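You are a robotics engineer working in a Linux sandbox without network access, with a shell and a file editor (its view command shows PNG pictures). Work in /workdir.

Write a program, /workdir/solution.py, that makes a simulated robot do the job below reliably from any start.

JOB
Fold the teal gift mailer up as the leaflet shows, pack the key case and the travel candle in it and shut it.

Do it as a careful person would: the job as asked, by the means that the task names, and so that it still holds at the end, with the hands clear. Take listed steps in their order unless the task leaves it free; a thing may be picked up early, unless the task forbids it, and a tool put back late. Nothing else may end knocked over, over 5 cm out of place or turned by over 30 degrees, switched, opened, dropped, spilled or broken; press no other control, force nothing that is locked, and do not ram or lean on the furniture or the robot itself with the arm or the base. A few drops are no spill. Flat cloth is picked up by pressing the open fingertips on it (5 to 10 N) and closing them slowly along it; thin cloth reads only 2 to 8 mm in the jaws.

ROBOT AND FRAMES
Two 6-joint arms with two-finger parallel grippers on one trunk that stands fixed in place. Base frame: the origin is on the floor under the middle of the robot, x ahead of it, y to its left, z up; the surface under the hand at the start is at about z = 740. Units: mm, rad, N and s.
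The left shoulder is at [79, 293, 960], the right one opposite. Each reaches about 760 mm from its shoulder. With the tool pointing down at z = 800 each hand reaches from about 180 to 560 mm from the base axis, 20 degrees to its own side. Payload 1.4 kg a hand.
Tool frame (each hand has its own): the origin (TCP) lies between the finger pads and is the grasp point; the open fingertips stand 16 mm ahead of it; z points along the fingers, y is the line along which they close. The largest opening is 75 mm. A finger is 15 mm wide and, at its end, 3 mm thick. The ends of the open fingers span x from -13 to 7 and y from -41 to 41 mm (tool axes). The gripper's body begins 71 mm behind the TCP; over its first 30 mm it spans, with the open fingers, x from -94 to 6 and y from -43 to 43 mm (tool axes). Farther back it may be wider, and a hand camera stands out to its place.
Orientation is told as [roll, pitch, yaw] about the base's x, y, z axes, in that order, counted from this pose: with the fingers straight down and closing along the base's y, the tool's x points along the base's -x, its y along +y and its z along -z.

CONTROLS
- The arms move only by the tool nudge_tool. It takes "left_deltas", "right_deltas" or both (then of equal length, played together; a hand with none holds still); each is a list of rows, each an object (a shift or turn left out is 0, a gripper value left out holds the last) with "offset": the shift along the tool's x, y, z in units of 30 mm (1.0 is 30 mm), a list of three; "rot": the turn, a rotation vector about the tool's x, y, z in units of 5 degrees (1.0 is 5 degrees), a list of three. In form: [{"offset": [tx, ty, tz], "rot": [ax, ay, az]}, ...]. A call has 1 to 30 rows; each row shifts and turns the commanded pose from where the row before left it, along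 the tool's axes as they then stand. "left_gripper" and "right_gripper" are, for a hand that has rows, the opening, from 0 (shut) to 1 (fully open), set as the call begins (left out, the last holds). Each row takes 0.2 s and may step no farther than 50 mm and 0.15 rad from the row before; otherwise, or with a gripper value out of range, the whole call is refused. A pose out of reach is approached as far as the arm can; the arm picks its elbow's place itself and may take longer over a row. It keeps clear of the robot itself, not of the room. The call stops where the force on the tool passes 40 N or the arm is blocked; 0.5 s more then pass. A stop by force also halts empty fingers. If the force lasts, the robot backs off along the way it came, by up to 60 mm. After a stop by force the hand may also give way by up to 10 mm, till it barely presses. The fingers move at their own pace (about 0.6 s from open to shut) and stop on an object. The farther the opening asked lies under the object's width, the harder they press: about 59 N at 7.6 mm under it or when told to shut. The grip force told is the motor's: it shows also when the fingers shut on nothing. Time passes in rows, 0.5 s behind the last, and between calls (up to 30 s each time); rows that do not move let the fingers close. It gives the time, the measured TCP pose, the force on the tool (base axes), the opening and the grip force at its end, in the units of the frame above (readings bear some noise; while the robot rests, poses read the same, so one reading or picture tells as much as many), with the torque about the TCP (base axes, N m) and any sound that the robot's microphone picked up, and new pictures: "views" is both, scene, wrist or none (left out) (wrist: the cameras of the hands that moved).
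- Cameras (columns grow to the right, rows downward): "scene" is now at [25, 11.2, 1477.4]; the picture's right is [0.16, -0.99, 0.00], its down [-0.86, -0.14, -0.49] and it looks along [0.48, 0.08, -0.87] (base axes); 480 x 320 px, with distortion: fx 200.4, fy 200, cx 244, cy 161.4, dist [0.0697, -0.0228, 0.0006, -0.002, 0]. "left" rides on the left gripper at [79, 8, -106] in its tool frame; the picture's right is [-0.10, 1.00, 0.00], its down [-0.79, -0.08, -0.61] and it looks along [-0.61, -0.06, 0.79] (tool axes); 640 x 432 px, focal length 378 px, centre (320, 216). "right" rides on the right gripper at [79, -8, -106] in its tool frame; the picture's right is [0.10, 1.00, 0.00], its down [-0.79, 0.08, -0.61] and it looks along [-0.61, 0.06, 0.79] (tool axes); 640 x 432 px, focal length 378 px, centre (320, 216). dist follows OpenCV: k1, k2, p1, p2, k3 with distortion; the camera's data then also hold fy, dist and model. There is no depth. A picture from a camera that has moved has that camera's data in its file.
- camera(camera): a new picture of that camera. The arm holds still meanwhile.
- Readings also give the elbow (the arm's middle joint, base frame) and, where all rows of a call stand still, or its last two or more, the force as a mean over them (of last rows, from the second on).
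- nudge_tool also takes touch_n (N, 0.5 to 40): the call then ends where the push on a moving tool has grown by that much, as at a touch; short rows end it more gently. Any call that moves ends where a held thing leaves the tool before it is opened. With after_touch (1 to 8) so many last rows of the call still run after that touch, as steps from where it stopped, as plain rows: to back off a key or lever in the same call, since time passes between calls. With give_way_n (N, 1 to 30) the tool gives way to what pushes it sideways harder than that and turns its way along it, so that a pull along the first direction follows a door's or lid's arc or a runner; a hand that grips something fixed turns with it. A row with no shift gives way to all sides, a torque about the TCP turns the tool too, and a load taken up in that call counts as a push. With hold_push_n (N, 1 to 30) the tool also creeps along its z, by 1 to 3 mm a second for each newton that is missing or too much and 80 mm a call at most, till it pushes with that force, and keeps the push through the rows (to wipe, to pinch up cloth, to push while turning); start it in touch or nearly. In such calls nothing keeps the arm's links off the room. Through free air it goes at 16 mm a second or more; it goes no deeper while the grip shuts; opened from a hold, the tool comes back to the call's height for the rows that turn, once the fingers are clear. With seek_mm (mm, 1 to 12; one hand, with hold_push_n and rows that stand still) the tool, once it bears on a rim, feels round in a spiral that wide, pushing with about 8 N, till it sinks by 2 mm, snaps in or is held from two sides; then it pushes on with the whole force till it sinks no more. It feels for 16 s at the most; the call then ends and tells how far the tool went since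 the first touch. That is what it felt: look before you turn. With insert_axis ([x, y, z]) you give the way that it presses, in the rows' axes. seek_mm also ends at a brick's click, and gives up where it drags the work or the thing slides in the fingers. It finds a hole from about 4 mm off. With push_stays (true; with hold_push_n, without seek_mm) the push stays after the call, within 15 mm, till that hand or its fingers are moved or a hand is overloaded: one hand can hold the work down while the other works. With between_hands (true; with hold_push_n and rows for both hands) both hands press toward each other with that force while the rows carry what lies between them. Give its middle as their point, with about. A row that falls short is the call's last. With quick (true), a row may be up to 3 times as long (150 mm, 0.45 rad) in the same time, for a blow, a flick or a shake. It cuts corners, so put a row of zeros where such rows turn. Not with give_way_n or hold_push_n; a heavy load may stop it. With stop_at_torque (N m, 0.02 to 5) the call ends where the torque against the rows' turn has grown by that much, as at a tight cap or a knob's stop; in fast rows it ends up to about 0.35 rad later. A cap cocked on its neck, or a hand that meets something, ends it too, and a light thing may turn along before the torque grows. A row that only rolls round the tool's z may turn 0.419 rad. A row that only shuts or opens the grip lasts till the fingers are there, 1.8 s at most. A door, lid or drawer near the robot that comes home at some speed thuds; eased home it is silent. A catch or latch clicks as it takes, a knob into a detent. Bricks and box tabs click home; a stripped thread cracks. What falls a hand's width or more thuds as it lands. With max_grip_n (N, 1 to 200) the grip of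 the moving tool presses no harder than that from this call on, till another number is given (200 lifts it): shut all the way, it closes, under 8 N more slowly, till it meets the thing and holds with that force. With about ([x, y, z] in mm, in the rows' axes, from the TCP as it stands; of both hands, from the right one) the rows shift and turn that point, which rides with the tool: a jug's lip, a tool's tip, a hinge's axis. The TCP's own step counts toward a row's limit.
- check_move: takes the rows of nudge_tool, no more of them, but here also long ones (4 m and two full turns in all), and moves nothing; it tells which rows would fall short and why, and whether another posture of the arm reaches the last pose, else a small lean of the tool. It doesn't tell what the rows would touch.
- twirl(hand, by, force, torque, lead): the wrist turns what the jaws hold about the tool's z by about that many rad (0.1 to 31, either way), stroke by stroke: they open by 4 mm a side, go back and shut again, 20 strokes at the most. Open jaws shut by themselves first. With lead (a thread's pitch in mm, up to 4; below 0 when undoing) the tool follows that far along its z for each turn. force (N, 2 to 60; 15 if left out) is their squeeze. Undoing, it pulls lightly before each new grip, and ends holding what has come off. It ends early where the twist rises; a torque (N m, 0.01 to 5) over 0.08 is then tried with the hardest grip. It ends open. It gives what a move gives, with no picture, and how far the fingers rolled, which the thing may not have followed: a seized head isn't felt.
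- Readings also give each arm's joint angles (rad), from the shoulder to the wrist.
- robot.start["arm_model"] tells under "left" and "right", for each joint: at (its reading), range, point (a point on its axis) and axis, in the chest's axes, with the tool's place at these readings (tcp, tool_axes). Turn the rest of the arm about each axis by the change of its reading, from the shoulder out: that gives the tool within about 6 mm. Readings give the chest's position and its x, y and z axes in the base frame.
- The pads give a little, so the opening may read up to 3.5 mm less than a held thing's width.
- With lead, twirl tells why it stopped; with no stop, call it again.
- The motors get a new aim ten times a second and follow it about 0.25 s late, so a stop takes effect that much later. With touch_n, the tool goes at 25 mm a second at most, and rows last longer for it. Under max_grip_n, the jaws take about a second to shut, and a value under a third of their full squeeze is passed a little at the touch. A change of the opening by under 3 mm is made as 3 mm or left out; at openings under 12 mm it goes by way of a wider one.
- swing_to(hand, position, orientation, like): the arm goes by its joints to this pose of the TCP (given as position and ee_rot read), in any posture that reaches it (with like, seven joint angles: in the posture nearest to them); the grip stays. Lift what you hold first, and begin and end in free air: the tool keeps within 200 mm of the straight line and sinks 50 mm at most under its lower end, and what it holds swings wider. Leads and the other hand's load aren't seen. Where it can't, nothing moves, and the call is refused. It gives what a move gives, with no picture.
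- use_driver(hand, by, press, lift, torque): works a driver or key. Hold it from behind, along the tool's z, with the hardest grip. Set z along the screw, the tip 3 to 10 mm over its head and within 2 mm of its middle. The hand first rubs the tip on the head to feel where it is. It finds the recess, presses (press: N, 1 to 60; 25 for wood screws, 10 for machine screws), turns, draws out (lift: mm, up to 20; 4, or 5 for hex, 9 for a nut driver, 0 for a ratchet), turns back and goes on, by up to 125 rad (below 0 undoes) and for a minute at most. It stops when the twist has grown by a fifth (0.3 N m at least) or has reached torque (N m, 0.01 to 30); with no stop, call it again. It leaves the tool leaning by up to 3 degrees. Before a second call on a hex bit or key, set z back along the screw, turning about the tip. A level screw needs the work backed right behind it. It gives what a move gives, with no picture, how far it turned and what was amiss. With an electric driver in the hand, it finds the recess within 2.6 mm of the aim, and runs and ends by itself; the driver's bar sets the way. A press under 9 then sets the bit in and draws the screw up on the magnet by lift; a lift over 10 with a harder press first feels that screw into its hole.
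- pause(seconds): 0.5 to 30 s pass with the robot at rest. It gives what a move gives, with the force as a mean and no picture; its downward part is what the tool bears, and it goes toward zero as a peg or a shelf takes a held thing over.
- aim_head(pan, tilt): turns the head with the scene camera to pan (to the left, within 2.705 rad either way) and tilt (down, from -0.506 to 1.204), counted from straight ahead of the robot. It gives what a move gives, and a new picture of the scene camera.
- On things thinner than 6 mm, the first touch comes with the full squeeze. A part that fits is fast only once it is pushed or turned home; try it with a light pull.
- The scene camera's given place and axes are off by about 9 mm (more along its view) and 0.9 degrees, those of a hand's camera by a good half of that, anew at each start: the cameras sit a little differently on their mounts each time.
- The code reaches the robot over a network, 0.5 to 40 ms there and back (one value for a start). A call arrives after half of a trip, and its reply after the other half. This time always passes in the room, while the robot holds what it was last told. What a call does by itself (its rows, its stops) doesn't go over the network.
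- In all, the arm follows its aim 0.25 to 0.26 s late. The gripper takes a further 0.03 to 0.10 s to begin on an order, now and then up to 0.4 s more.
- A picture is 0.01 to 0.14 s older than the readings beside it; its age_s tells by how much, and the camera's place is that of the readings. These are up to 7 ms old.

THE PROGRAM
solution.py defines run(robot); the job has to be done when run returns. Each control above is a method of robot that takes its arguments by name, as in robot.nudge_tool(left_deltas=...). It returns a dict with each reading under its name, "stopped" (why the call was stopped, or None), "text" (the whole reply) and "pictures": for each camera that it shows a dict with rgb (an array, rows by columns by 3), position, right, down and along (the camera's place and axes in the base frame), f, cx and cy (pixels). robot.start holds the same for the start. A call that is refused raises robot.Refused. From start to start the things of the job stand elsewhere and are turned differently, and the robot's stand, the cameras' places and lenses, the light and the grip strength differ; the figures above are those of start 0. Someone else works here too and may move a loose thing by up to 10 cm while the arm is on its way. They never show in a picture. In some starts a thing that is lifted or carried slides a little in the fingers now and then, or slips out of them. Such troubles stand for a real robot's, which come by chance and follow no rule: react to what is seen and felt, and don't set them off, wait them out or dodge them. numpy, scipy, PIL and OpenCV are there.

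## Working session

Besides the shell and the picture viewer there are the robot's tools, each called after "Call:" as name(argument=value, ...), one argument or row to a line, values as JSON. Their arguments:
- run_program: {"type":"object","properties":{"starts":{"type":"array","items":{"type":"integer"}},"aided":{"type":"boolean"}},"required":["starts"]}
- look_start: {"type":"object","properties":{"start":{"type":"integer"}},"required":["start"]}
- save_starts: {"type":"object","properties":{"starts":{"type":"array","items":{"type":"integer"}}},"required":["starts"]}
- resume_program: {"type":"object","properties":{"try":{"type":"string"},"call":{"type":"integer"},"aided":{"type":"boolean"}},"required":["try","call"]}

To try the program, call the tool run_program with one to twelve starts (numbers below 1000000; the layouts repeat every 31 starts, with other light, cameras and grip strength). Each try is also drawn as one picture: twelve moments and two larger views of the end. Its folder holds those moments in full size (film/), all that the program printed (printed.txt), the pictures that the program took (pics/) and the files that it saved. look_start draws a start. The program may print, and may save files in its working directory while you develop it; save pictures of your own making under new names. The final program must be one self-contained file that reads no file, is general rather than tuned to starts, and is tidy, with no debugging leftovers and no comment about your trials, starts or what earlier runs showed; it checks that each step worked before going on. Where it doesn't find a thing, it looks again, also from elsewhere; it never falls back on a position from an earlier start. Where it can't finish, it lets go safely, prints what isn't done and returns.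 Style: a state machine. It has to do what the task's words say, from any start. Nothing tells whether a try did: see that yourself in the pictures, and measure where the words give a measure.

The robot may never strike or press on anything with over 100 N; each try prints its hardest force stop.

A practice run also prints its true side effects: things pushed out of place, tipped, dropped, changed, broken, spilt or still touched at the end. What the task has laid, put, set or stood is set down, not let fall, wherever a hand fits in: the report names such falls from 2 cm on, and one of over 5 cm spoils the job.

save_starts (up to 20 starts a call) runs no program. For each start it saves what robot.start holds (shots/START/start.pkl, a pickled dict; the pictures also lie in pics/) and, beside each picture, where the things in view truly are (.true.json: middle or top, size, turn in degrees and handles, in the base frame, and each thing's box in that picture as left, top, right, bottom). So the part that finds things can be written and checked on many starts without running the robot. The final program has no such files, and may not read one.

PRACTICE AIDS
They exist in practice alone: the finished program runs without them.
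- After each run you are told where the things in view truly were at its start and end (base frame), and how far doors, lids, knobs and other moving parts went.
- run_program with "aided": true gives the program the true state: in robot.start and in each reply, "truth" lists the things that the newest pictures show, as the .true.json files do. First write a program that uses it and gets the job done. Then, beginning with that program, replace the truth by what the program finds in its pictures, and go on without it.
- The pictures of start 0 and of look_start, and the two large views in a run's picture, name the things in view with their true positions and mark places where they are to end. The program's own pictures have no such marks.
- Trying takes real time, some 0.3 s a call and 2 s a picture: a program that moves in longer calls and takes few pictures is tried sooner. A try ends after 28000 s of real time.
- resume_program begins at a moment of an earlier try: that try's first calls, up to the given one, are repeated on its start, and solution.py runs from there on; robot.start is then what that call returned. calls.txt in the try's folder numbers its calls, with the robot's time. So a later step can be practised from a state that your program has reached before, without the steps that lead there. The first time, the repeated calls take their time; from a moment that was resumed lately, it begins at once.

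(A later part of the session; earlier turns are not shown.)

Call:
run_program(
  starts=[58,66,72,39,61,31,69,85,34,42,33,67],
  aided=true,
)

```text
start 58: the program crashed; ended at 64 s after 59 calls; force stops 0; side effects: none; picture: runs/088_start58/film.png
truly, at the start (base frame, mm): teal gift mailer middle [418.0, 71.0, 741.0], turned 44.0 degrees; key case middle [492.0, 348.0, 748.0], turned -175.0 degrees; teal gift mailer inside top [416.0, 74.0, 743.0], turned 44.0 degrees; travel candle middle [543.0, -194.0, 749.0], turned 22.0 degrees; teal gift mailer lid middle [306.0, 186.0, 741.0], turned to -0.0 degrees (shut 90.0, open 0.0); teal gift mailer right lid wing middle [377.0, 255.0, 741.0], turned to 0.0 degrees (shut 90.0, open 0.0); teal gift mailer tuck flap middle [253.0, 240.0, 741.0], turned to -0.0 degrees (shut 90.0, open 0.0); teal gift mailer back wall middle [362.0, 129.0, 741.0], turned to -0.0 degrees (shut 90.0, open 0.0); teal gift mailer right back ear middle [440.0, 203.0, 741.0], turned to 0.0 degrees (shut 90.0, open 0.0); teal gift mailer left lid wing middle [236.0, 117.0, 741.0], turned to 0.0 degrees (shut 90.0, open 0.0); teal gift mailer left back ear middle [286.0, 53.0, 741.0], turned to 0.0 degrees (shut 90.0, open 0.0); teal gift mailer right outer wall middle [503.0, 154.0, 741.0], turned to -0.0 degrees (shut 90.0, open 0.0); teal gift mailer right wall top middle [526.0, 177.0, 741.0], turned to -0.0 degrees (shut 90.0, open 0.0); teal gift mailer right inner wall middle [549.0, 199.0, 741.0], turned to -0.0 degrees (shut 90.0, open 0.0); teal gift mailer left outer wall middle [334.0, -11.0, 741.0], turned to -0.0 degrees (shut 90.0, open 0.0); teal gift mailer front wall middle [475.0, 14.0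, 741.0], turned to 0.0 degrees (shut 90.0, open 0.0)
truly, at the end (base frame, mm): teal gift mailer middle [418.0, 71.0, 741.0], turned 44.0 degrees; key case middle [492.0, 348.0, 748.0], turned -175.0 degrees; teal gift mailer inside top [416.0, 74.0, 743.0], turned 44.0 degrees; travel candle middle [416.0, -393.0, 749.0], turned 30.0 degrees; teal gift mailer right lid wing middle [377.0, 255.0, 741.0], turned to 0.0 degrees (shut 90.0, open 0.0); teal gift mailer tuck flap middle [253.0, 240.0, 741.0], turned to -0.0 degrees (shut 90.0, open 0.0); teal gift mailer lid middle [306.0, 186.0, 741.0], turned to -0.0 degrees (shut 90.0, open 0.0); teal gift mailer right back ear middle [440.0, 203.0, 741.0], turned to 0.0 degrees (shut 90.0, open 0.0); teal gift mailer back wall middle [362.0, 129.0, 741.0], turned to -0.0 degrees (shut 90.0, open 0.0)
truly, parts that move: teal gift mailer lid turns from 90 (shut) to 0 (open) degrees: -0 at the start, -0 to -0 on the way, -0 at the end; teal gift mailer right lid wing turns from 90 (shut) to 0 (open) degrees: 0 at the start, 0 to 0 on the way, 0 at the end; teal gift mailer tuck flap turns from 90 (shut) to 0 (open) degrees: -0 at the start, -0 to -0 on the way, -0 at the end; teal gift mailer back wall turns from 90 (shut) to 0 (open) degrees: -0 at the start, -0 to -0 on the way, -0 at the end; teal gift mailer right back ear turns from 90 (shut) to 0 (open) degrees: 0 at the start, 0 to 0 on the way, 0 at the end; teal gift mailer left lid wing turns from 90 (shut) to 0 (open) degrees: 0 at the start, 0 to 0 on the way, 0 at the end; teal gift mailer left back ear turns from 90 (shut) to 0 (open) degrees: 0 at the start, 0 to 0 on the way, 0 at the end; teal gift mailer right outer wall turns from 90 (shut)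 to 0 (open) degrees: -0 at the start, -0 to -0 on the way, -0 at the end
moving the items out of the way: the travel candle is no longer there
Traceback (most recent call last):
  File "solution.py", line 2034, in run
    try: experiment(job)
         ~~~~~~~~~~^^^^^
  File "solution.py", line 2038, in experiment
    j.run()
    ~~~~~^^
  File "solution.py", line 1783, in run
    state, failed = getattr(self, state)(), False
                    ~~~~~~~~~~~~~~~~~~~~^^
  File "solution.py", line 1828, in line_up
    self.slide_blank()
    ~~~~~~~~~~~~~~~~^^
  File "solution.py", line 1115, in slide_blank
    ways = {arm: self.drawing(arm, track) for arm, track in tracks.items()}
                 ~~~~~~~~~~~~^^^^^^^^^^^^
  File "solution.py", line 1087, in drawing
    hand = np.concatenate(hand_hulls(0))
                          ^^^^^^^^^^
NameError: name 'hand_hulls' is not defined

start 66: the program crashed; ended at 66 s after 63 calls; force stops 0; side effects: none; picture: runs/088_start66/film.png
truly, at the start (base frame, mm): teal gift mailer middle [466.0, -114.0, 741.0], turned -114.0 degrees; key case middle [356.0, 83.0, 748.0], turned 35.0 degrees; teal gift mailer inside top [470.0, -116.0, 743.0], turned -114.0 degrees; travel candle middle [307.0, -342.0, 749.0], turned -115.0 degrees; teal gift mailer left front ear middle [437.0, 16.0, 741.0], turned to -0.0 degrees (shut 90.0, open 0.0); teal gift mailer front wall middle [392.0, -81.0, 741.0], turned to 0.0 degrees (shut 90.0, open 0.0); teal gift mailer right front ear middle [350.0, -180.0, 741.0], turned to -0.0 degrees (shut 90.0, open 0.0); teal gift mailer right inner wall middle [392.0, -281.0, 741.0], turned to -0.0 degrees (shut 90.0, open 0.0); teal gift mailer right wall top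 middle [405.0, -252.0, 741.0], turned to -0.0 degrees (shut 90.0, open 0.0); teal gift mailer right outer wall middle [418.0, -222.0, 741.0], turned to -0.0 degrees (shut 90.0, open 0.0); teal gift mailer right back ear middle [495.0, -245.0, 741.0], turned to 0.0 degrees (shut 90.0, open 0.0); teal gift mailer left outer wall middle [514.0, -6.0, 741.0], turned to -0.0 degrees (shut 90.0, open 0.0); teal gift mailer left wall top middle [527.0, 24.0, 741.0], turned to -0.0 degrees (shut 90.0, open 0.0); teal gift mailer left inner wall middle [540.0, 53.0, 741.0], turned to -0.0 degrees (shut 90.0, open 0.0); teal gift mailer back wall middle [540.0, -147.0, 741.0], turned to -0.0 degrees (shut 90.0, open 0.0); teal gift mailer right lid wing middle [573.0, -269.0, 741.0], turned to 0.0 degrees (shut 90.0, open 0.0)
truly, at the end (base frame, mm): teal gift mailer middle [466.0, -114.0, 741.0], turned -114.0 degrees; key case middle [392.0, 370.0, 748.0], turned 0.0 degrees; teal gift mailer inside top [470.0, -116.0, 743.0], turned -114.0 degrees; travel candle middle [353.0, -411.0, 749.0], turned -85.0 degrees; teal gift mailer right inner wall middle [392.0, -281.0, 741.0], turned to -0.0 degrees (shut 90.0, open 0.0); teal gift mailer right wall top middle [405.0, -252.0, 741.0], turned to -0.0 degrees (shut 90.0, open 0.0); teal gift mailer right outer wall middle [418.0, -222.0, 741.0], turned to -0.0 degrees (shut 90.0, open 0.0); teal gift mailer right front ear middle [350.0, -180.0, 741.0], turned to -0.0 degrees (shut 90.0, open 0.0); teal gift mailer right back ear middle [495.0, -245.0, 741.0], turned to 0.0 degrees (shut 90.0, open 0.0); teal gift mailer right lid wing middle [573.0, -269.0, 741.0], turned to 0.0 degrees (shut 90.0, open 0.0)
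truly, parts that move: teal gift mailer left front ear turns from 90 (shut) to 0 (open) degrees: -0 at the start, -0 to -0 on the way, -0 at the end; teal gift mailer front wall turns from 90 (shut) to 0 (open) degrees: 0 at the start, 0 to 0 on the way, 0 at the end; teal gift mailer right front ear turns from 90 (shut) to 0 (open) degrees: -0 at the start, -0 to -0 on the way, -0 at the end; teal gift mailer right inner wall turns from 90 (shut) to 0 (open) degrees: -0 at the start, -0 to -0 on the way, -0 at the end; teal gift mailer right wall top turns from 90 (shut) to 0 (open) degrees: -0 at the start, -0 to -0 on the way, -0 at the end; teal gift mailer right outer wall turns from 90 (shut) to 0 (open) degrees: -0 at the start, -0 to -0 on the way, -0 at the end; teal gift mailer right back ear turns from 90 (shut) to 0 (open) degrees: 0 at the start, 0 to 0 on the way, 0 at the end; teal gift mailer left outer wall turns from 90 (shut) to 0 (open) degrees: -0 at the start, -0 to -0 on the way, -0 at the end
Traceback (most recent call last):
  File "solution.py", line 2034, in run
    try: experiment(job)
         ~~~~~~~~~~^^^^^
  File "solution.py", line 2038, in experiment
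    j.run()
    ~~~~~^^
  File "solution.py", line 1783, in run
    state, failed = getattr(self, state)(), False
                    ~~~~~~~~~~~~~~~~~~~~^^
  File "solution.py", line 1828, in line_up
    self.slide_blank()
    ~~~~~~~~~~~~~~~~^^
  File "solution.py", line 1115, in slide_blank
    ways = {arm: self.drawing(arm, track) for arm, track in tracks.items()}
                 ~~~~~~~~~~~~^^^^^^^^^^^^
  File "solution.py", line 1087, in drawing
    hand = np.concatenate(hand_hulls(0))
                          ^^^^^^^^^^
NameError: name 'hand_hulls' is not defined

start 72: the program crashed; ended at 50 s after 44 calls; force stops 0; side effects: none; picture: runs/088_start72/film.png
truly, at the start (base frame, mm): teal gift mailer middle [403.0, -59.0, 741.0], turned 1.0 degrees; key case middle [526.0, 300.0, 748.0], turned 78.0 degrees; teal gift mailer inside top [403.0, -55.0, 743.0], turned 1.0 degrees; travel candle middle [443.0, -235.0, 749.0], turned 97.0 degrees; teal gift mailer left lid wing middle [301.0, 100.0, 741.0], turned to 0.0 degrees (shut 90.0, open 0.0); teal gift mailer lid middle [400.0, 102.0, 741.0], turned to -0.0 degrees (shut 90.0, open 0.0); teal gift mailer left back ear middle [294.0, 19.0, 741.0], turned to 0.0 degrees (shut 90.0, open 0.0); teal gift mailer tuck flap middle [398.0, 177.0, 741.0], turned to -0.0 degrees (shut 90.0, open 0.0); teal gift mailer back wall middle [401.0, 22.0, 741.0], turned to -0.0 degrees (shut 90.0, open 0.0); teal gift mailer left outer wall middle [285.0, -61.0, 741.0], turned to -0.0 degrees (shut 90.0, open 0.0); teal gift mailer right lid wing middle [498.0, 104.0, 741.0], turned to 0.0 degrees (shut 90.0, open 0.0); teal gift mailer left wall top middle [252.0, -62.0, 741.0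], turned to -0.0 degrees (shut 90.0, open 0.0); teal gift mailer left inner wall middle [220.0, -62.0, 741.0], turned to -0.0 degrees (shut 90.0, open 0.0); teal gift mailer right back ear middle [509.0, 23.0, 741.0], turned to 0.0 degrees (shut 90.0, open 0.0); teal gift mailer left front ear middle [297.0, -140.0, 741.0], turned to -0.0 degrees (shut 90.0, open 0.0); teal gift mailer right outer wall middle [521.0, -57.0, 741.0], turned to -0.0 degrees (shut 90.0, open 0.0)
truly, at the end (base frame, mm): teal gift mailer middle [403.0, -59.0, 741.0], turned 1.0 degrees; key case middle [526.0, 300.0, 748.0], turned 78.0 degrees; teal gift mailer inside top [403.0, -55.0, 743.0], turned 1.0 degrees; travel candle middle [368.0, -438.0, 749.0], turned 97.0 degrees; teal gift mailer tuck flap middle [398.0, 177.0, 741.0], turned to -0.0 degrees (shut 90.0, open 0.0); teal gift mailer left front ear middle [297.0, -140.0, 741.0], turned to -0.0 degrees (shut 90.0, open 0.0)
truly, parts that move: teal gift mailer left lid wing turns from 90 (shut) to 0 (open) degrees: 0 at the start, 0 to 0 on the way, 0 at the end; teal gift mailer lid turns from 90 (shut) to 0 (open) degrees: -0 at the start, -0 to -0 on the way, -0 at the end; teal gift mailer left back ear turns from 90 (shut) to 0 (open) degrees: 0 at the start, 0 to 0 on the way, 0 at the end; teal gift mailer tuck flap turns from 90 (shut) to 0 (open) degrees: -0 at the start, -0 to -0 on the way, -0 at the end; teal gift mailer back wall turns from 90 (shut) to 0 (open) degrees: -0 at the start, -0 to -0 on the way, -0 at the end; teal gift mailer left outer wall turns from 90 (shut) to 0 (open) degrees: -0 at the start, -0 to -0 on the way, -0 at the end; teal gift mailer right lid wing turns from 90 (shut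) to 0 (open) degrees: 0 at the start, 0 to 0 on the way, 0 at the end; teal gift mailer left wall top turns from 90 (shut) to 0 (open) degrees: -0 at the start, -0 to -0 on the way, -0 at the end
Traceback (most recent call last):
  File "solution.py", line 2034, in run
    try: experiment(job)
         ~~~~~~~~~~^^^^^
  File "solution.py", line 2038, in experiment
    j.run()
    ~~~~~^^
  File "solution.py", line 1783, in run
    state, failed = getattr(self, state)(), False
                    ~~~~~~~~~~~~~~~~~~~~^^
  File "solution.py", line 1828, in line_up
    self.slide_blank()
    ~~~~~~~~~~~~~~~~^^
  File "solution.py", line 1115, in slide_blank
    ways = {arm: self.drawing(arm, track) for arm, track in tracks.items()}
                 ~~~~~~~~~~~~^^^^^^^^^^^^
  File "solution.py", line 1087, in drawing
    hand = np.concatenate(hand_hulls(0))
                          ^^^^^^^^^^
NameError: name 'hand_hulls' is not defined

start 39: the program crashed; ended at 65 s after 59 calls; force stops 0; side effects: none; picture: runs/088_start39/film.png
truly, at the start (base frame, mm): teal gift mailer middle [348.0, -123.0, 741.0], turned 126.0 degrees; key case middle [248.0, 161.0, 748.0], turned -124.0 degrees; teal gift mailer inside top [345.0, -126.0, 743.0], turned 126.0 degrees; travel candle middle [397.0, -487.0, 749.0], turned 107.0 degrees; teal gift mailer right outer wall middle [279.0, -28.0, 741.0], turned to -0.0 degrees (shut 90.0, open 0.0); teal gift mailer right wall top middle [260.0, -1.0, 741.0], turned to -0.0 degrees (shut 90.0, open 0.0); teal gift mailer left back ear middle [346.0, -257.0, 741.0], turned to 0.0 degrees (shut 90.0, open 0.0); teal gift mailer right inner wall middle [241.0, 25.0, 741.0], turned to -0.0 degrees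 (shut 90.0, open 0.0); teal gift mailer left lid wing middle [275.0, -297.0, 741.0], turned to 0.0 degrees (shut 90.0, open 0.0); teal gift mailer right front ear middle [349.0, 10.0, 741.0], turned to -0.0 degrees (shut 90.0, open 0.0); teal gift mailer right back ear middle [221.0, -83.0, 741.0], turned to 0.0 degrees (shut 90.0, open 0.0); teal gift mailer left outer wall middle [417.0, -219.0, 741.0], turned to -0.0 degrees (shut 90.0, open 0.0); teal gift mailer left wall top middle [436.0, -245.0, 741.0], turned to -0.0 degrees (shut 90.0, open 0.0); teal gift mailer left inner wall middle [455.0, -271.0, 741.0], turned to -0.0 degrees (shut 90.0, open 0.0); teal gift mailer back wall middle [282.0, -171.0, 741.0], turned to -0.0 degrees (shut 90.0, open 0.0); teal gift mailer lid middle [218.0, -217.0, 741.0], turned to -0.0 degrees (shut 90.0, open 0.0)
truly, at the end (base frame, mm): teal gift mailer middle [348.0, -123.0, 741.0], turned 126.0 degrees; key case middle [397.0, 372.0, 748.0], turned -179.0 degrees; teal gift mailer inside top [345.0, -126.0, 743.0], turned 126.0 degrees; travel candle middle [385.0, -497.0, 749.0], turned 107.0 degrees; teal gift mailer left lid wing middle [275.0, -297.0, 741.0], turned to 0.0 degrees (shut 90.0, open 0.0); teal gift mailer left back ear middle [346.0, -257.0, 741.0], turned to 0.0 degrees (shut 90.0, open 0.0); teal gift mailer tuck flap middle [157.0, -262.0, 741.0], turned to -0.0 degrees (shut 90.0, open 0.0); teal gift mailer left inner wall middle [455.0, -271.0, 741.0], turned to -0.0 degrees (shut 90.0, open 0.0); teal gift mailer lid middle [218.0, -217.0, 741.0], turned to -0.0 degrees (shut 90.0, open 0.0); teal gift mailer left wall top middle [436.0, -245.0, 741.0], turned to -0.0 degrees (shut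 90.0, open 0.0); teal gift mailer left outer wall middle [417.0, -219.0, 741.0], turned to -0.0 degrees (shut 90.0, open 0.0); teal gift mailer back wall middle [282.0, -171.0, 741.0], turned to -0.0 degrees (shut 90.0, open 0.0); mailer leaflet middle [622.0, 234.0, 873.0], turned -101.0 degrees
truly, parts that move: teal gift mailer right outer wall turns from 90 (shut) to 0 (open) degrees: -0 at the start, -0 to -0 on the way, -0 at the end; teal gift mailer right wall top turns from 90 (shut) to 0 (open) degrees: -0 at the start, -0 to -0 on the way, -0 at the end; teal gift mailer left back ear turns from 90 (shut) to 0 (open) degrees: 0 at the start, 0 to 0 on the way, 0 at the end; teal gift mailer right inner wall turns from 90 (shut) to 0 (open) degrees: -0 at the start, -0 to -0 on the way, -0 at the end; teal gift mailer left lid wing turns from 90 (shut) to 0 (open) degrees: 0 at the start, 0 to 0 on the way, 0 at the end; teal gift mailer right front ear turns from 90 (shut) to 0 (open) degrees: -0 at the start, -0 to -0 on the way, -0 at the end; teal gift mailer right back ear turns from 90 (shut) to 0 (open) degrees: 0 at the start, 0 to 0 on the way, 0 at the end; teal gift mailer left outer wall turns from 90 (shut) to 0 (open) degrees: -0 at the start, -0 to -0 on the way, -0 at the end
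Traceback (most recent call last):
  File "solution.py", line 2034, in run
    try: experiment(job)
         ~~~~~~~~~~^^^^^
  File "solution.py", line 2038, in experiment
    j.run()
    ~~~~~^^
  File "solution.py", line 1783, in run
    state, failed = getattr(self, state)(), False
                    ~~~~~~~~~~~~~~~~~~~~^^
  File "solution.py", line 1828, in line_up
    self.slide_blank()
    ~~~~~~~~~~~~~~~~^^
  File "solution.py", line 1115, in slide_blank
    ways = {arm: self.drawing(arm, track) for arm, track in tracks.items()}
                 ~~~~~~~~~~~~^^^^^^^^^^^^
  File "solution.py", line 1087, in drawing
    hand = np.concatenate(hand_hulls(0))
                          ^^^^^^^^^^
NameError: name 'hand_hulls' is not defined

start 61: the program crashed; ended at 49 s after 43 calls; force stops 0; side effects: none; picture: runs/088_start61/film.png
truly, at the start (base frame, mm): teal gift mailer middle [298.0, 89.0, 741.0], turned -82.0 degrees; key case middle [438.0, 314.0, 748.0], turned -31.0 degrees; teal gift mailer inside top [302.0, 89.0, 743.0], turned -82.0 degrees; travel candle middle [312.0, -157.0, 749.0], turned -17.0 degrees; teal gift mailer right outer wall middle [315.0, -28.0, 741.0], turned to -0.0 degrees (shut 90.0, open 0.0); teal gift mailer right front ear middle [234.0, -29.0, 741.0], turned to -0.0 degrees (shut 90.0, open 0.0); teal gift mailer left wall top middle [276.0, 238.0, 741.0], turned to -0.0 degrees (shut 90.0, open 0.0); teal gift mailer left back ear middle [361.0, 206.0, 741.0], turned to 0.0 degrees (shut 90.0, open 0.0); teal gift mailer left outer wall middle [281.0, 205.0, 741.0], turned to -0.0 degrees (shut 90.0, open 0.0); teal gift mailer right wall top middle [319.0, -61.0, 741.0], turned to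 -0.0 degrees (shut 90.0, open 0.0); teal gift mailer left inner wall middle [272.0, 270.0, 741.0], turned to -0.0 degrees (shut 90.0, open 0.0); teal gift mailer right inner wall middle [324.0, -92.0, 741.0], turned to -0.0 degrees (shut 90.0, open 0.0); teal gift mailer right back ear middle [392.0, -6.0, 741.0], turned to 0.0 degrees (shut 90.0, open 0.0); teal gift mailer front wall middle [218.0, 77.0, 741.0], turned to 0.0 degrees (shut 90.0, open 0.0); teal gift mailer left lid wing middle [443.0, 209.0, 741.0], turned to 0.0 degrees (shut 90.0, open 0.0); teal gift mailer left front ear middle [204.0, 184.0, 741.0], turned to -0.0 degrees (shut 90.0, open 0.0)
truly, at the end (base frame, mm): teal gift mailer middle [298.0, 89.0, 741.0], turned -82.0 degrees; key case middle [438.0, 314.0, 748.0], turned -31.0 degrees; teal gift mailer inside top [302.0, 89.0, 743.0], turned -82.0 degrees; travel candle middle [397.0, -391.0, 749.0], turned 23.0 degrees; teal gift mailer left inner wall middle [272.0, 270.0, 741.0], turned to -0.0 degrees (shut 90.0, open 0.0); teal gift mailer left wall top middle [276.0, 238.0, 741.0], turned to -0.0 degrees (shut 90.0, open 0.0); teal gift mailer left outer wall middle [281.0, 205.0, 741.0], turned to -0.0 degrees (shut 90.0, open 0.0); teal gift mailer left back ear middle [361.0, 206.0, 741.0], turned to 0.0 degrees (shut 90.0, open 0.0); teal gift mailer left front ear middle [204.0, 184.0, 741.0], turned to -0.0 degrees (shut 90.0, open 0.0); teal gift mailer left lid wing middle [443.0, 209.0, 741.0], turned to 0.0 degrees (shut 90.0, open 0.0)
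truly, parts that move: teal gift mailer right outer wall turns from 90 (shut) to 0 (open) degrees: -0 at the start, -0 to -0 on the way, -0 at the end; teal gift mailer right front ear turns from 90 (shut) to 0 (open) degrees: -0 at the start, -0 to -0 on the way, -0 at the end; teal gift mailer left wall top turns from 90 (shut) to 0 (open) degrees: -0 at the start, -0 to -0 on the way, -0 at the end; teal gift mailer left back ear turns from 90 (shut) to 0 (open) degrees: 0 at the start, 0 to 0 on the way, 0 at the end; teal gift mailer left outer wall turns from 90 (shut) to 0 (open) degrees: -0 at the start, -0 to -0 on the way, -0 at the end; teal gift mailer right wall top turns from 90 (shut) to 0 (open) degrees: -0 at the start, -0 to -0 on the way, -0 at the end; teal gift mailer left inner wall turns from 90 (shut) to 0 (open) degrees: -0 at the start, -0 to -0 on the way, -0 at the end; teal gift mailer right inner wall turns from 90 (shut) to 0 (open) degrees: -0 at the start, -0 to -0 on the way, -0 at the end
Traceback (most recent call last):
  File "solution.py", line 2034, in run
    try: experiment(job)
         ~~~~~~~~~~^^^^^
  File "solution.py", line 2038, in experiment
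    j.run()
    ~~~~~^^
  File "solution.py", line 1783, in run
    state, failed = getattr(self, state)(), False
                    ~~~~~~~~~~~~~~~~~~~~^^
  File "solution.py", line 1828, in line_up
    self.slide_blank()
    ~~~~~~~~~~~~~~~~^^
  File "solution.py", line 1115, in slide_blank
    ways = {arm: self.drawing(arm, track) for arm, track in tracks.items()}
                 ~~~~~~~~~~~~^^^^^^^^^^^^
  File "solution.py", line 1087, in drawing
    hand = np.concatenate(hand_hulls(0))
                          ^^^^^^^^^^
NameError: name 'hand_hulls' is not defined

start 31: the program crashed; ended at 48 s after 44 calls; force stops 0; side effects: none; picture: runs/088_start31/film.png
truly, at the start (base frame, mm): teal gift mailer middle [477.0, 52.0, 741.0], turned 150.0 degrees; key case middle [432.0, 386.0, 748.0], turned -79.0 degrees; teal gift mailer inside top [475.0, 48.0, 743.0], turned 150.0 degrees; travel candle middle [519.0, -294.0, 749.0], turned 9.0 degrees; teal gift mailer right inner wall middle [318.0, 142.0, 741.0], turned to -0.0 degrees (shut 90.0, open 0.0); teal gift mailer right wall top middle [346.0, 127.0, 741.0], turned to -0.0 degrees (shut 90.0, open 0.0); teal gift mailer right outer wall middle [375.0, 110.0, 741.0], turned to -0.0 degrees (shut 90.0, open 0.0); teal gift mailer right front ear middle [423.0, 174.0, 741.0], turned to -0.0 degrees (shut 90.0, open 0.0); teal gift mailer right back ear middle [345.0, 36.0, 741.0], turned to 0.0 degrees (shut 90.0, open 0.0); teal gift mailer right lid wing middle [312.0, -39.0, 741.0], turned to 0.0 degrees (shut 90.0, open 0.0); teal gift mailer front wall middle [517.0, 122.0, 741.0], turned to 0.0 degrees (shut 90.0, open 0.0); teal gift mailer back wall middle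 [437.0, -19.0, 741.0], turned to -0.0 degrees (shut 90.0, open 0.0); teal gift mailer tuck flap middle [360.0, -153.0, 741.0], turned to -0.0 degrees (shut 90.0, open 0.0); teal gift mailer lid middle [398.0, -88.0, 741.0], turned to -0.0 degrees (shut 90.0, open 0.0); teal gift mailer left front ear middle [610.0, 68.0, 741.0], turned to -0.0 degrees (shut 90.0, open 0.0); teal gift mailer left outer wall middle [580.0, -7.0, 741.0], turned to -0.0 degrees (shut 90.0, open 0.0)
truly, at the end (base frame, mm): teal gift mailer middle [477.0, 52.0, 741.0], turned 150.0 degrees; key case middle [432.0, 386.0, 748.0], turned -79.0 degrees; teal gift mailer inside top [475.0, 48.0, 743.0], turned 150.0 degrees; travel candle middle [413.0, -375.0, 749.0], turned 9.0 degrees; teal gift mailer right front ear middle [423.0, 174.0, 741.0], turned to -0.0 degrees (shut 90.0, open 0.0); teal gift mailer tuck flap middle [360.0, -153.0, 741.0], turned to -0.0 degrees (shut 90.0, open 0.0); teal gift mailer right inner wall middle [318.0, 142.0, 741.0], turned to -0.0 degrees (shut 90.0, open 0.0); teal gift mailer right wall top middle [346.0, 127.0, 741.0], turned to -0.0 degrees (shut 90.0, open 0.0)
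truly, parts that move: teal gift mailer right inner wall turns from 90 (shut) to 0 (open) degrees: -0 at the start, -0 to -0 on the way, -0 at the end; teal gift mailer right wall top turns from 90 (shut) to 0 (open) degrees: -0 at the start, -0 to -0 on the way, -0 at the end; teal gift mailer right outer wall turns from 90 (shut) to 0 (open) degrees: -0 at the start, -0 to -0 on the way, -0 at the end; teal gift mailer right front ear turns from 90 (shut) to 0 (open) degrees: -0 at the start, -0 to -0 on the way, -0 at the end; teal gift mailer right back ear turns from 90 (shut) to 0 (open) degrees: 0 at the start, 0 to 0 on the way, 0 at the end; teal gift mailer right lid wing turns from 90 (shut) to 0 (open) degrees: 0 at the start, 0 to 0 on the way, 0 at the end; teal gift mailer front wall turns from 90 (shut) to 0 (open) degrees: 0 at the start, 0 to 0 on the way, 0 at the end; teal gift mailer back wall turns from 90 (shut) to 0 (open) degrees: -0 at the start, -0 to -0 on the way, -0 at the end
Traceback (most recent call last):
  File "solution.py", line 2034, in run
    try: experiment(job)
         ~~~~~~~~~~^^^^^
  File "solution.py", line 2038, in experiment
    j.run()
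    ~~~~~^^
  File "solution.py", line 1783, in run
    state, failed = getattr(self, state)(), False
                    ~~~~~~~~~~~~~~~~~~~~^^
  File "solution.py", line 1828, in line_up
    self.slide_blank()
    ~~~~~~~~~~~~~~~~^^
  File "solution.py", line 1115, in slide_blank
    ways = {arm: self.drawing(arm, track) for arm, track in tracks.items()}
                 ~~~~~~~~~~~~^^^^^^^^^^^^
  File "solution.py", line 1087, in drawing
    hand = np.concatenate(hand_hulls(0))
                          ^^^^^^^^^^
NameError: name 'hand_hulls' is not defined

start 69: the program crashed; ended at 60 s after 57 calls; force stops 0; side effects: none; picture: runs/088_start69/film.png
truly, at the start (base frame, mm): teal gift mailer middle [544.0, -1.0, 741.0], turned 107.0 degrees; key case middle [541.0, 363.0, 748.0], turned -64.0 degrees; teal gift mailer inside top [540.0, -2.0, 743.0], turned 107.0 degrees; travel candle middle [458.0, -224.0, 749.0], turned 131.0 degrees; teal gift mailer right back ear middle [436.0, 78.0, 741.0], turned to 0.0 degrees (shut 90.0, open 0.0); teal gift mailer right lid wing middle [361.0, 46.0, 741.0], turned to 0.0 degrees (shut 90.0, open 0.0); teal gift mailer right inner wall middle [490.0, 174.0, 741.0], turned to -0.0 degrees (shut 90.0, open 0.0); teal gift mailer right wall top middle [499.0, 143.0, 741.0], turned to -0.0 degrees (shut 90.0, open 0.0); teal gift mailer right outer wall middle [509.0, 112.0, 741.0], turned to -0.0 degrees (shut 90.0, open 0.0); teal gift mailer lid middle [391.0, -48.0, 741.0], turned to -0.0 degrees (shut 90.0, open 0.0); teal gift mailer back wall middle [466.0, -25.0, 741.0], turned to -0.0 degrees (shut 90.0, open 0.0); teal gift mailer right front ear middle [588.0, 125.0, 741.0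], turned to -0.0 degrees (shut 90.0, open 0.0); teal gift mailer tuck flap middle [318.0, -70.0, 741.0], turned to -0.0 degrees (shut 90.0, open 0.0); teal gift mailer front wall middle [621.0, 23.0, 741.0], turned to 0.0 degrees (shut 90.0, open 0.0); teal gift mailer left lid wing middle [419.0, -142.0, 741.0], turned to 0.0 degrees (shut 90.0, open 0.0); teal gift mailer left back ear middle [499.0, -127.0, 741.0], turned to 0.0 degrees (shut 90.0, open 0.0)
truly, at the end (base frame, mm): teal gift mailer middle [544.0, -1.0, 741.0], turned 107.0 degrees; key case middle [541.0, 363.0, 748.0], turned -64.0 degrees; teal gift mailer inside top [540.0, -2.0, 743.0], turned 107.0 degrees; travel candle middle [396.0, -390.0, 749.0], turned 135.0 degrees; teal gift mailer left lid wing middle [419.0, -142.0, 741.0], turned to 0.0 degrees (shut 90.0, open 0.0)
truly, parts that move: teal gift mailer right back ear turns from 90 (shut) to 0 (open) degrees: 0 at the start, 0 to 0 on the way, 0 at the end; teal gift mailer right lid wing turns from 90 (shut) to 0 (open) degrees: 0 at the start, 0 to 0 on the way, 0 at the end; teal gift mailer right inner wall turns from 90 (shut) to 0 (open) degrees: -0 at the start, -0 to -0 on the way, -0 at the end; teal gift mailer right wall top turns from 90 (shut) to 0 (open) degrees: -0 at the start, -0 to -0 on the way, -0 at the end; teal gift mailer right outer wall turns from 90 (shut) to 0 (open) degrees: -0 at the start, -0 to -0 on the way, -0 at the end; teal gift mailer lid turns from 90 (shut) to 0 (open) degrees: -0 at the start, -0 to -0 on the way, -0 at the end; teal gift mailer back wall turns from 90 (shut) to 0 (open) degrees: -0 at the start, -0 to -0 on the way, -0 at the end; teal gift mailer right front ear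 turns from 90 (shut) to 0 (open) degrees: -0 at the start, -0 to -0 on the way, -0 at the end
moving the items out of the way: the travel candle is no longer there
Traceback (most recent call last):
  File "solution.py", line 2034, in run
    try: experiment(job)
         ~~~~~~~~~~^^^^^
  File "solution.py", line 2038, in experiment
    j.run()
    ~~~~~^^
  File "solution.py", line 1783, in run
    state, failed = getattr(self, state)(), False
                    ~~~~~~~~~~~~~~~~~~~~^^
  File "solution.py", line 1828, in line_up
    self.slide_blank()
    ~~~~~~~~~~~~~~~~^^
  File "solution.py", line 1115, in slide_blank
    ways = {arm: self.drawing(arm, track) for arm, track in tracks.items()}
                 ~~~~~~~~~~~~^^^^^^^^^^^^
  File "solution.py", line 1087, in drawing
    hand = np.concatenate(hand_hulls(0))
                          ^^^^^^^^^^
NameError: name 'hand_hulls' is not defined

start 85: the program crashed; ended at 50 s after 44 calls; force stops 0; side effects: none; picture: runs/088_start85/film.png
truly, at the start (base frame, mm): teal gift mailer middle [513.0, -48.0, 741.0], turned 49.0 degrees; key case middle [422.0, 293.0, 748.0], turned -88.0 degrees; teal gift mailer inside top [510.0, -46.0, 743.0], turned 49.0 degrees; travel candle middle [692.0, -271.0, 749.0], turned 175.0 degrees; teal gift mailer tuck flap middle [335.0, 107.0, 741.0], turned to -0.0 degrees (shut 90.0, open 0.0); teal gift mailer lid middle [392.0, 57.0, 741.0], turned to -0.0 degrees (shut 90.0, open 0.0); teal gift mailer left lid wing middle [327.0, -17.0, 741.0], turned to 0.0 degrees (shut 90.0, open 0.0); teal gift mailer right lid wing middle [457.0, 131.0, 741.0], turned to 0.0 degrees (shut 90.0, open 0.0); teal gift mailer back wall middle [452.0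, 5.0, 741.0], turned to -0.0 degrees (shut 90.0, open 0.0); teal gift mailer left back ear middle [382.0, -77.0, 741.0], turned to 0.0 degrees (shut 90.0, open 0.0); teal gift mailer right back ear middle [524.0, 85.0, 741.0], turned to 0.0 degrees (shut 90.0, open 0.0); teal gift mailer left outer wall middle [435.0, -137.0, 741.0], turned to -0.0 degrees (shut 90.0, open 0.0); teal gift mailer right outer wall middle [591.0, 40.0, 741.0], turned to -0.0 degrees (shut 90.0, open 0.0); teal gift mailer left wall top middle [413.0, -162.0, 741.0], turned to -0.0 degrees (shut 90.0, open 0.0); teal gift mailer right wall top middle [612.0, 65.0, 741.0], turned to -0.0 degrees (shut 90.0, open 0.0); teal gift mailer left inner wall middle [392.0, -186.0, 741.0], turned to -0.0 degrees (shut 90.0, open 0.0)
truly, at the end (base frame, mm): teal gift mailer middle [513.0, -48.0, 741.0], turned 49.0 degrees; key case middle [422.0, 293.0, 748.0], turned -88.0 degrees; teal gift mailer inside top [510.0, -46.0, 743.0], turned 49.0 degrees; travel candle middle [408.0, -397.0, 749.0], turned 175.0 degrees; teal gift mailer left inner wall middle [392.0, -186.0, 741.0], turned to -0.0 degrees (shut 90.0, open 0.0); teal gift mailer left wall top middle [413.0, -162.0, 741.0], turned to -0.0 degrees (shut 90.0, open 0.0)
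truly, parts that move: teal gift mailer tuck flap turns from 90 (shut) to 0 (open) degrees: -0 at the start, -0 to -0 on the way, -0 at the end; teal gift mailer lid turns from 90 (shut) to 0 (open) degrees: -0 at the start, -0 to -0 on the way, -0 at the end; teal gift mailer left lid wing turns from 90 (shut) to 0 (open) degrees: 0 at the start, 0 to 0 on the way, 0 at the end; teal gift mailer right lid wing turns from 90 (shut) to 0 (open) degrees: 0 at the start, 0 to 0 on the way, 0 at the end; teal gift mailer back wall turns from 90 (shut) to 0 (open) degrees: -0 at the start, -0 to -0 on the way, -0 at the end; teal gift mailer left back ear turns from 90 (shut) to 0 (open) degrees: 0 at the start, 0 to 0 on the way, 0 at the end; teal gift mailer right back ear turns from 90 (shut) to 0 (open) degrees: 0 at the start, 0 to 0 on the way, 0 at the end; teal gift mailer left outer wall turns from 90 (shut) to 0 (open) degrees: -0 at the start, -0 to -0 on the way, -0 at the end
Traceback (most recent call last):
  File "solution.py", line 2034, in run
    try: experiment(job)
         ~~~~~~~~~~^^^^^
  File "solution.py", line 2038, in experiment
    j.run()
    ~~~~~^^
  File "solution.py", line 1783, in run
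    state, failed = getattr(self, state)(), False
                    ~~~~~~~~~~~~~~~~~~~~^^
  File "solution.py", line 1828, in line_up
    self.slide_blank()
    ~~~~~~~~~~~~~~~~^^
  File "solution.py", line 1115, in slide_blank
    ways = {arm: self.drawing(arm, track) for arm, track in tracks.items()}
                 ~~~~~~~~~~~~^^^^^^^^^^^^
  File "solution.py", line 1087, in drawing
    hand = np.concatenate(hand_hulls(0))
                          ^^^^^^^^^^
NameError: name 'hand_hulls' is not defined

start 34: the program crashed; ended at 46 s after 42 calls; force stops 0; side effects: none; picture: runs/088_start34/film.png
truly, at the start (base frame, mm): teal gift mailer middle [376.0, -16.0, 741.0], turned -82.0 degrees; key case middle [475.0, 291.0, 748.0], turned -176.0 degrees; teal gift mailer inside top [380.0, -15.0, 743.0], turned -82.0 degrees; travel candle middle [473.0, -322.0, 749.0], turned -135.0 degrees; teal gift mailer left wall top middle [354.0, 133.0, 741.0], turned to -0.0 degrees (shut 90.0, open 0.0); teal gift mailer left inner wall middle [349.0, 165.0, 741.0], turned to -0.0 degrees (shut 90.0, open 0.0); teal gift mailer left outer wall middle [359.0, 101.0, 741.0], turned to -0.0 degrees (shut 90.0, open 0.0); teal gift mailer left front ear middle [282.0, 79.0, 741.0], turned to -0.0 degrees (shut 90.0, open 0.0); teal gift mailer left back ear middle [439.0, 102.0, 741.0], turned to 0.0 degrees (shut 90.0, open 0.0); teal gift mailer front wall middle [296.0, -28.0, 741.0], turned to 0.0 degrees (shut 90.0, open 0.0); teal gift mailer back wall middle [456.0, -4.0, 741.0], turned to -0.0 degrees (shut 90.0, open 0.0); teal gift mailer left lid wing middle [520.0, 105.0, 741.0], turned to 0.0 degrees (shut 90.0, open 0.0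); teal gift mailer lid middle [535.0, 7.0, 741.0], turned to -0.0 degrees (shut 90.0, open 0.0); teal gift mailer right front ear middle [313.0, -134.0, 741.0], turned to -0.0 degrees (shut 90.0, open 0.0); teal gift mailer right outer wall middle [393.0, -133.0, 741.0], turned to -0.0 degrees (shut 90.0, open 0.0); teal gift mailer right back ear middle [470.0, -111.0, 741.0], turned to 0.0 degrees (shut 90.0, open 0.0)
truly, at the end (base frame, mm): teal gift mailer middle [376.0, -16.0, 741.0], turned -82.0 degrees; key case middle [475.0, 291.0, 748.0], turned -176.0 degrees; teal gift mailer inside top [380.0, -15.0, 743.0], turned -82.0 degrees; travel candle middle [396.0, -388.0, 749.0], turned -135.0 degrees; teal gift mailer right inner wall middle [402.0, -197.0, 741.0], turned to -0.0 degrees (shut 90.0, open 0.0); teal gift mailer left inner wall middle [349.0, 165.0, 741.0], turned to -0.0 degrees (shut 90.0, open 0.0); teal gift mailer right wall top middle [398.0, -165.0, 741.0], turned to -0.0 degrees (shut 90.0, open 0.0); teal gift mailer right front ear middle [313.0, -134.0, 741.0], turned to -0.0 degrees (shut 90.0, open 0.0); teal gift mailer left wall top middle [354.0, 133.0, 741.0], turned to -0.0 degrees (shut 90.0, open 0.0); teal gift mailer right outer wall middle [393.0, -133.0, 741.0], turned to -0.0 degrees (shut 90.0, open 0.0)
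truly, parts that move: teal gift mailer left wall top turns from 90 (shut) to 0 (open) degrees: -0 at the start, -0 to -0 on the way, -0 at the end; teal gift mailer left inner wall turns from 90 (shut) to 0 (open) degrees: -0 at the start, -0 to -0 on the way, -0 at the end; teal gift mailer left outer wall turns from 90 (shut) to 0 (open) degrees: -0 at the start, -0 to -0 on the way, -0 at the end; teal gift mailer left front ear turns from 90 (shut) to 0 (open) degrees: -0 at the start, -0 to -0 on the way, -0 at the end; teal gift mailer left back ear turns from 90 (shut) to 0 (open) degrees: 0 at the start, 0 to 0 on the way, 0 at the end; teal gift mailer front wall turns from 90 (shut) to 0 (open) degrees: 0 at the start, 0 to 0 on the way, 0 at the end; teal gift mailer back wall turns from 90 (shut) to 0 (open) degrees: -0 at the start, -0 to -0 on the way, -0 at the end; teal gift mailer left lid wing turns from 90 (shut) to 0 (open) degrees: 0 at the start, 0 to 0 on the way, 0 at the end
Traceback (most recent call last):
  File "solution.py", line 2034, in run
    try: experiment(job)
         ~~~~~~~~~~^^^^^
  File "solution.py", line 2038, in experiment
    j.run()
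    ~~~~~^^
  File "solution.py", line 1783, in run
    state, failed = getattr(self, state)(), False
                    ~~~~~~~~~~~~~~~~~~~~^^
  File "solution.py", line 1828, in line_up
    self.slide_blank()
    ~~~~~~~~~~~~~~~~^^
  File "solution.py", line 1115, in slide_blank
    ways = {arm: self.drawing(arm, track) for arm, track in tracks.items()}
                 ~~~~~~~~~~~~^^^^^^^^^^^^
  File "solution.py", line 1087, in drawing
    hand = np.concatenate(hand_hulls(0))
                          ^^^^^^^^^^
NameError: name 'hand_hulls' is not defined

start 42: the program crashed; ended at 71 s after 67 calls; force stops 0; side effects: none; picture: runs/088_start42/film.png
truly, at the start (base frame, mm): teal gift mailer middle [430.0, -62.0, 741.0], turned -91.0 degrees; key case middle [496.0, 262.0, 748.0], turned -178.0 degrees; teal gift mailer inside top [434.0, -62.0, 743.0], turned -91.0 degrees; travel candle middle [567.0, -264.0, 749.0], turned -3.0 degrees; teal gift mailer right inner wall middle [425.0, -245.0, 741.0], turned to -0.0 degrees (shut 90.0, open 0.0); teal gift mailer right wall top middle [426.0, -213.0, 741.0], turned to -0.0 degrees (shut 90.0, open 0.0); teal gift mailer left inner wall middle [434.0, 121.0, 741.0], turned to -0.0 degrees (shut 90.0, open 0.0); teal gift mailer right front ear middle [348.0, -167.0, 741.0], turned to -0.0 degrees (shut 90.0, open 0.0); teal gift mailer left wall top middle [433.0, 89.0, 741.0], turned to -0.0 degrees (shut 90.0, open 0.0); teal gift mailer right outer wall middle [427.0, -180.0, 741.0], turned to -0.0 degrees (shut 90.0, open 0.0)
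truly, at the end (base frame, mm): teal gift mailer middle [430.0, -62.0, 741.0], turned -91.0 degrees; key case middle [398.0, 367.0, 748.0], turned -179.0 degrees; teal gift mailer inside top [434.0, -62.0, 743.0], turned -91.0 degrees; travel candle middle [398.0, -399.0, 749.0], turned -4.0 degrees; teal gift mailer right inner wall middle [425.0, -245.0, 741.0], turned to -0.0 degrees (shut 90.0, open 0.0); teal gift mailer right wall top middle [426.0, -213.0, 741.0], turned to -0.0 degrees (shut 90.0, open 0.0); teal gift mailer right outer wall middle [427.0, -180.0, 741.0], turned to -0.0 degrees (shut 90.0, open 0.0); teal gift mailer right front ear middle [348.0, -167.0, 741.0], turned to -0.0 degrees (shut 90.0, open 0.0); mailer leaflet middle [710.0, 316.0, 873.0], turned -85.0 degrees; teal gift mailer right back ear middle [507.0, -171.0, 741.0], turned to 0.0 degrees (shut 90.0, open 0.0)
truly, parts that move: teal gift mailer right inner wall turns from 90 (shut) to 0 (open) degrees: -0 at the start, -0 to -0 on the way, -0 at the end; teal gift mailer right wall top turns from 90 (shut) to 0 (open) degrees: -0 at the start, -0 to -0 on the way, -0 at the end; teal gift mailer left inner wall turns from 90 (shut) to 0 (open) degrees: -0 at the start, -0 to -0 on the way, -0 at the end; teal gift mailer right front ear turns from 90 (shut) to 0 (open) degrees: -0 at the start, -0 to -0 on the way, -0 at the end; teal gift mailer left wall top turns from 90 (shut) to 0 (open) degrees: -0 at the start, -0 to -0 on the way, -0 at the end; teal gift mailer right outer wall turns from 90 (shut) to 0 (open) degrees: -0 at the start, -0 to -0 on the way, -0 at the end; teal gift mailer right back ear turns from 90 (shut) to 0 (open) degrees: 0 at the start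, 0 to 0 on the way, 0 at the end; teal gift mailer right lid wing turns from 90 (shut) to 0 (open) degrees: 0 at the start, 0 to 0 on the way, 0 at the end
Traceback (most recent call last):
  File "solution.py", line 2034, in run
    try: experiment(job)
         ~~~~~~~~~~^^^^^
  File "solution.py", line 2038, in experiment
    j.run()
    ~~~~~^^
  File "solution.py", line 1783, in run
    state, failed = getattr(self, state)(), False
                    ~~~~~~~~~~~~~~~~~~~~^^
  File "solution.py", line 1828, in line_up
    self.slide_blank()
    ~~~~~~~~~~~~~~~~^^
  File "solution.py", line 1115, in slide_blank
    ways = {arm: self.drawing(arm, track) for arm, track in tracks.items()}
                 ~~~~~~~~~~~~^^^^^^^^^^^^
  File "solution.py", line 1087, in drawing
    hand = np.concatenate(hand_hulls(0))
                          ^^^^^^^^^^
NameError: name 'hand_hulls' is not defined

start 33: the program crashed; ended at 48 s after 41 calls; force stops 0; side effects: none; picture: runs/088_start33/film.png
truly, at the start (base frame, mm): teal gift mailer middle [344.0, 55.0, 741.0], turned -110.0 degrees; key case middle [373.0, 431.0, 748.0], turned 99.0 degrees; teal gift mailer inside top [348.0, 54.0, 743.0], turned -110.0 degrees; travel candle middle [273.0, -262.0, 749.0], turned -85.0 degrees; teal gift mailer left front ear middle [307.0, 184.0, 741.0], turned to -0.0 degrees (shut 90.0, open 0.0); teal gift mailer left wall top middle [397.0, 197.0, 741.0], turned to -0.0 degrees (shut 90.0, open 0.0); teal gift mailer left outer wall middle [385.0, 166.0, 741.0], turned to -0.0 degrees (shut 90.0, open 0.0); teal gift mailer left inner wall middle [408.0, 227.0, 741.0], turned to -0.0 degrees (shut 90.0, open 0.0); teal gift mailer right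 outer wall middle [304.0, -55.0, 741.0], turned to -0.0 degrees (shut 90.0, open 0.0); teal gift mailer right front ear middle [233.0, -18.0, 741.0], turned to -0.0 degrees (shut 90.0, open 0.0); teal gift mailer right wall top middle [292.0, -86.0, 741.0], turned to -0.0 degrees (shut 90.0, open 0.0); teal gift mailer right inner wall middle [281.0, -116.0, 741.0], turned to -0.0 degrees (shut 90.0, open 0.0); teal gift mailer left back ear middle [456.0, 129.0, 741.0], turned to 0.0 degrees (shut 90.0, open 0.0); teal gift mailer front wall middle [269.0, 83.0, 741.0], turned to 0.0 degrees (shut 90.0, open 0.0); teal gift mailer right back ear middle [382.0, -73.0, 741.0], turned to 0.0 degrees (shut 90.0, open 0.0); teal gift mailer back wall middle [421.0, 27.0, 741.0], turned to -0.0 degrees (shut 90.0, open 0.0)
truly, at the end (base frame, mm): teal gift mailer middle [344.0, 55.0, 741.0], turned -110.0 degrees; key case middle [373.0, 431.0, 748.0], turned 99.0 degrees; teal gift mailer inside top [348.0, 54.0, 743.0], turned -110.0 degrees; travel candle middle [378.0, -378.0, 749.0], turned -55.0 degrees; teal gift mailer left inner wall middle [408.0, 227.0, 741.0], turned to -0.0 degrees (shut 90.0, open 0.0); teal gift mailer left front ear middle [307.0, 184.0, 741.0], turned to -0.0 degrees (shut 90.0, open 0.0); teal gift mailer left wall top middle [397.0, 197.0, 741.0], turned to -0.0 degrees (shut 90.0, open 0.0); teal gift mailer left outer wall middle [385.0, 166.0, 741.0], turned to -0.0 degrees (shut 90.0, open 0.0); teal gift mailer right inner wall middle [281.0, -116.0, 741.0], turned to -0.0 degrees (shut 90.0, open 0.0)
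truly, parts that move: teal gift mailer left front ear turns from 90 (shut) to 0 (open) degrees: -0 at the start, -0 to -0 on the way, -0 at the end; teal gift mailer left wall top turns from 90 (shut) to 0 (open) degrees: -0 at the start, -0 to -0 on the way, -0 at the end; teal gift mailer left outer wall turns from 90 (shut) to 0 (open) degrees: -0 at the start, -0 to -0 on the way, -0 at the end; teal gift mailer left inner wall turns from 90 (shut) to 0 (open) degrees: -0 at the start, -0 to -0 on the way, -0 at the end; teal gift mailer right outer wall turns from 90 (shut) to 0 (open) degrees: -0 at the start, -0 to -0 on the way, -0 at the end; teal gift mailer right front ear turns from 90 (shut) to 0 (open) degrees: -0 at the start, -0 to -0 on the way, -0 at the end; teal gift mailer right wall top turns from 90 (shut) to 0 (open) degrees: -0 at the start, -0 to -0 on the way, -0 at the end; teal gift mailer right inner wall turns from 90 (shut) to 0 (open) degrees: -0 at the start, -0 to -0 on the way, -0 at the end
Traceback (most recent call last):
  File "solution.py", line 2034, in run
    try: experiment(job)
         ~~~~~~~~~~^^^^^
  File "solution.py", line 2038, in experiment
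    j.run()
    ~~~~~^^
  File "solution.py", line 1783, in run
    state, failed = getattr(self, state)(), False
                    ~~~~~~~~~~~~~~~~~~~~^^
  File "solution.py", line 1828, in line_up
    self.slide_blank()
    ~~~~~~~~~~~~~~~~^^
  File "solution.py", line 1115, in slide_blank
    ways = {arm: self.drawing(arm, track) for arm, track in tracks.items()}
                 ~~~~~~~~~~~~^^^^^^^^^^^^
  File "solution.py", line 1087, in drawing
    hand = np.concatenate(hand_hulls(0))
                          ^^^^^^^^^^
NameError: name 'hand_hulls' is not defined

start 67: the program crashed; ended at 69 s after 64 calls; force stops 0; side effects: none; picture: runs/088_start67/film.png
truly, at the start (base frame, mm): teal gift mailer middle [488.0, -92.0, 741.0], turned 20.0 degrees; key case middle [609.0, 182.0, 748.0], turned -150.0 degrees; teal gift mailer inside top [486.0, -88.0, 743.0], turned 20.0 degrees; travel candle middle [504.0, -325.0, 749.0], turned 161.0 degrees; teal gift mailer tuck flap middle [408.0, 130.0, 741.0], turned to -0.0 degrees (shut 90.0, open 0.0); teal gift mailer left front ear middle [413.0, -203.0, 741.0], turned to -0.0 degrees (shut 90.0, open 0.0); teal gift mailer left inner wall middle [315.0, -154.0, 741.0], turned to -0.0 degrees (shut 90.0, open 0.0); teal gift mailer lid middle [434.0, 59.0, 741.0], turned to -0.0 degrees (shut 90.0, open 0.0)
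truly, at the end (base frame, mm): teal gift mailer middle [488.0, -92.0, 741.0], turned 20.0 degrees; key case middle [396.0, 368.0, 748.0], turned -180.0 degrees; teal gift mailer inside top [486.0, -88.0, 743.0], turned 20.0 degrees; travel candle middle [396.0, -393.0, 749.0], turned 161.0 degrees; teal gift mailer left front ear middle [413.0, -203.0, 741.0], turned to -0.0 degrees (shut 90.0, open 0.0); teal gift mailer left inner wall middle [315.0, -154.0, 741.0], turned to -0.0 degrees (shut 90.0, open 0.0); teal gift mailer left wall top middle [346.0, -143.0, 741.0], turned to -0.0 degrees (shut 90.0, open 0.0)
truly, parts that move: teal gift mailer tuck flap turns from 90 (shut) to 0 (open) degrees: -0 at the start, -0 to -0 on the way, -0 at the end; teal gift mailer left front ear turns from 90 (shut) to 0 (open) degrees: -0 at the start, -0 to -0 on the way, -0 at the end; teal gift mailer left inner wall turns from 90 (shut) to 0 (open) degrees: -0 at the start, -0 to -0 on the way, -0 at the end; teal gift mailer lid turns from 90 (shut) to 0 (open) degrees: -0 at the start, -0 to -0 on the way, -0 at the end; teal gift mailer left wall top turns from 90 (shut) to 0 (open) degrees: -0 at the start, -0 to -0 on the way, -0 at the end; teal gift mailer left outer wall turns from 90 (shut) to 0 (open) degrees: -0 at the start, -0 to -0 on the way, -0 at the end; teal gift mailer front wall turns from 90 (shut) to 0 (open) degrees: 0 at the start, 0 to 0 on the way, 0 at the end; teal gift mailer right lid wing turns from 90 (shut) to 0 (open) degrees: 0 at the start, 0 to 0 on the way, 0 at the end
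Traceback (most recent call last):
  File "solution.py", line 2034, in run
    try: experiment(job)
         ~~~~~~~~~~^^^^^
  File "solution.py", line 2038, in experiment
    j.run()
    ~~~~~^^
  File "solution.py", line 1783, in run
    state, failed = getattr(self, state)(), False
                    ~~~~~~~~~~~~~~~~~~~~^^
  File "solution.py", line 1828, in line_up
    self.slide_blank()
    ~~~~~~~~~~~~~~~~^^
  File "solution.py", line 1115, in slide_blank
    ways = {arm: self.drawing(arm, track) for arm, track in tracks.items()}
                 ~~~~~~~~~~~~^^^^^^^^^^^^
  File "solution.py", line 1087, in drawing
    hand = np.concatenate(hand_hulls(0))
                          ^^^^^^^^^^
NameError: name 'hand_hulls' is not defined
```

```bash
cd /workdir; cat dev/extra.py | head -30; cp solution_084.py solution.py
```

```text
def reach_margin(hand, p, R):
    q = arm_ik(hand, p, R)
    return float(np.minimum(q - JOINT_LOW, JOINT_HIGH - q).min())


def hand_hulls(width):
    """Convex parts of the hand in its tool frame: two pieces a finger, body, wrist and camera."""
    def layer(x0, x1, thick, z):
        return [(x, y, z) for x in (x0, x1) for y in (0, thick)]

    tip, knee, root = layer(-6.7, 6.5, 2.5, TIP), layer(-30, 8.7, 6.1, -15), layer(-80, 9, 21, -49)
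    parts = [(np.array(piece) + (0, width / 2, 0)) * (1, s, 1) for s in (1, -1) for piece in (tip + knee, knee + root)]
    half = max(43.0, width / 2 + 22)
    for xs, ys, zs in (((-94, 9), (-half, half), (-49, -62)), ((-94, 6), (-43, 43), (-62, -101)),
                       ((-76, -12), (-32, 32), (-101, -200)), ((62, 100), (-24, 24), (-98, -135))):
        parts.append(np.array([(x, y, z) for x in xs for y in ys for z in zs], float))
    return parts
```

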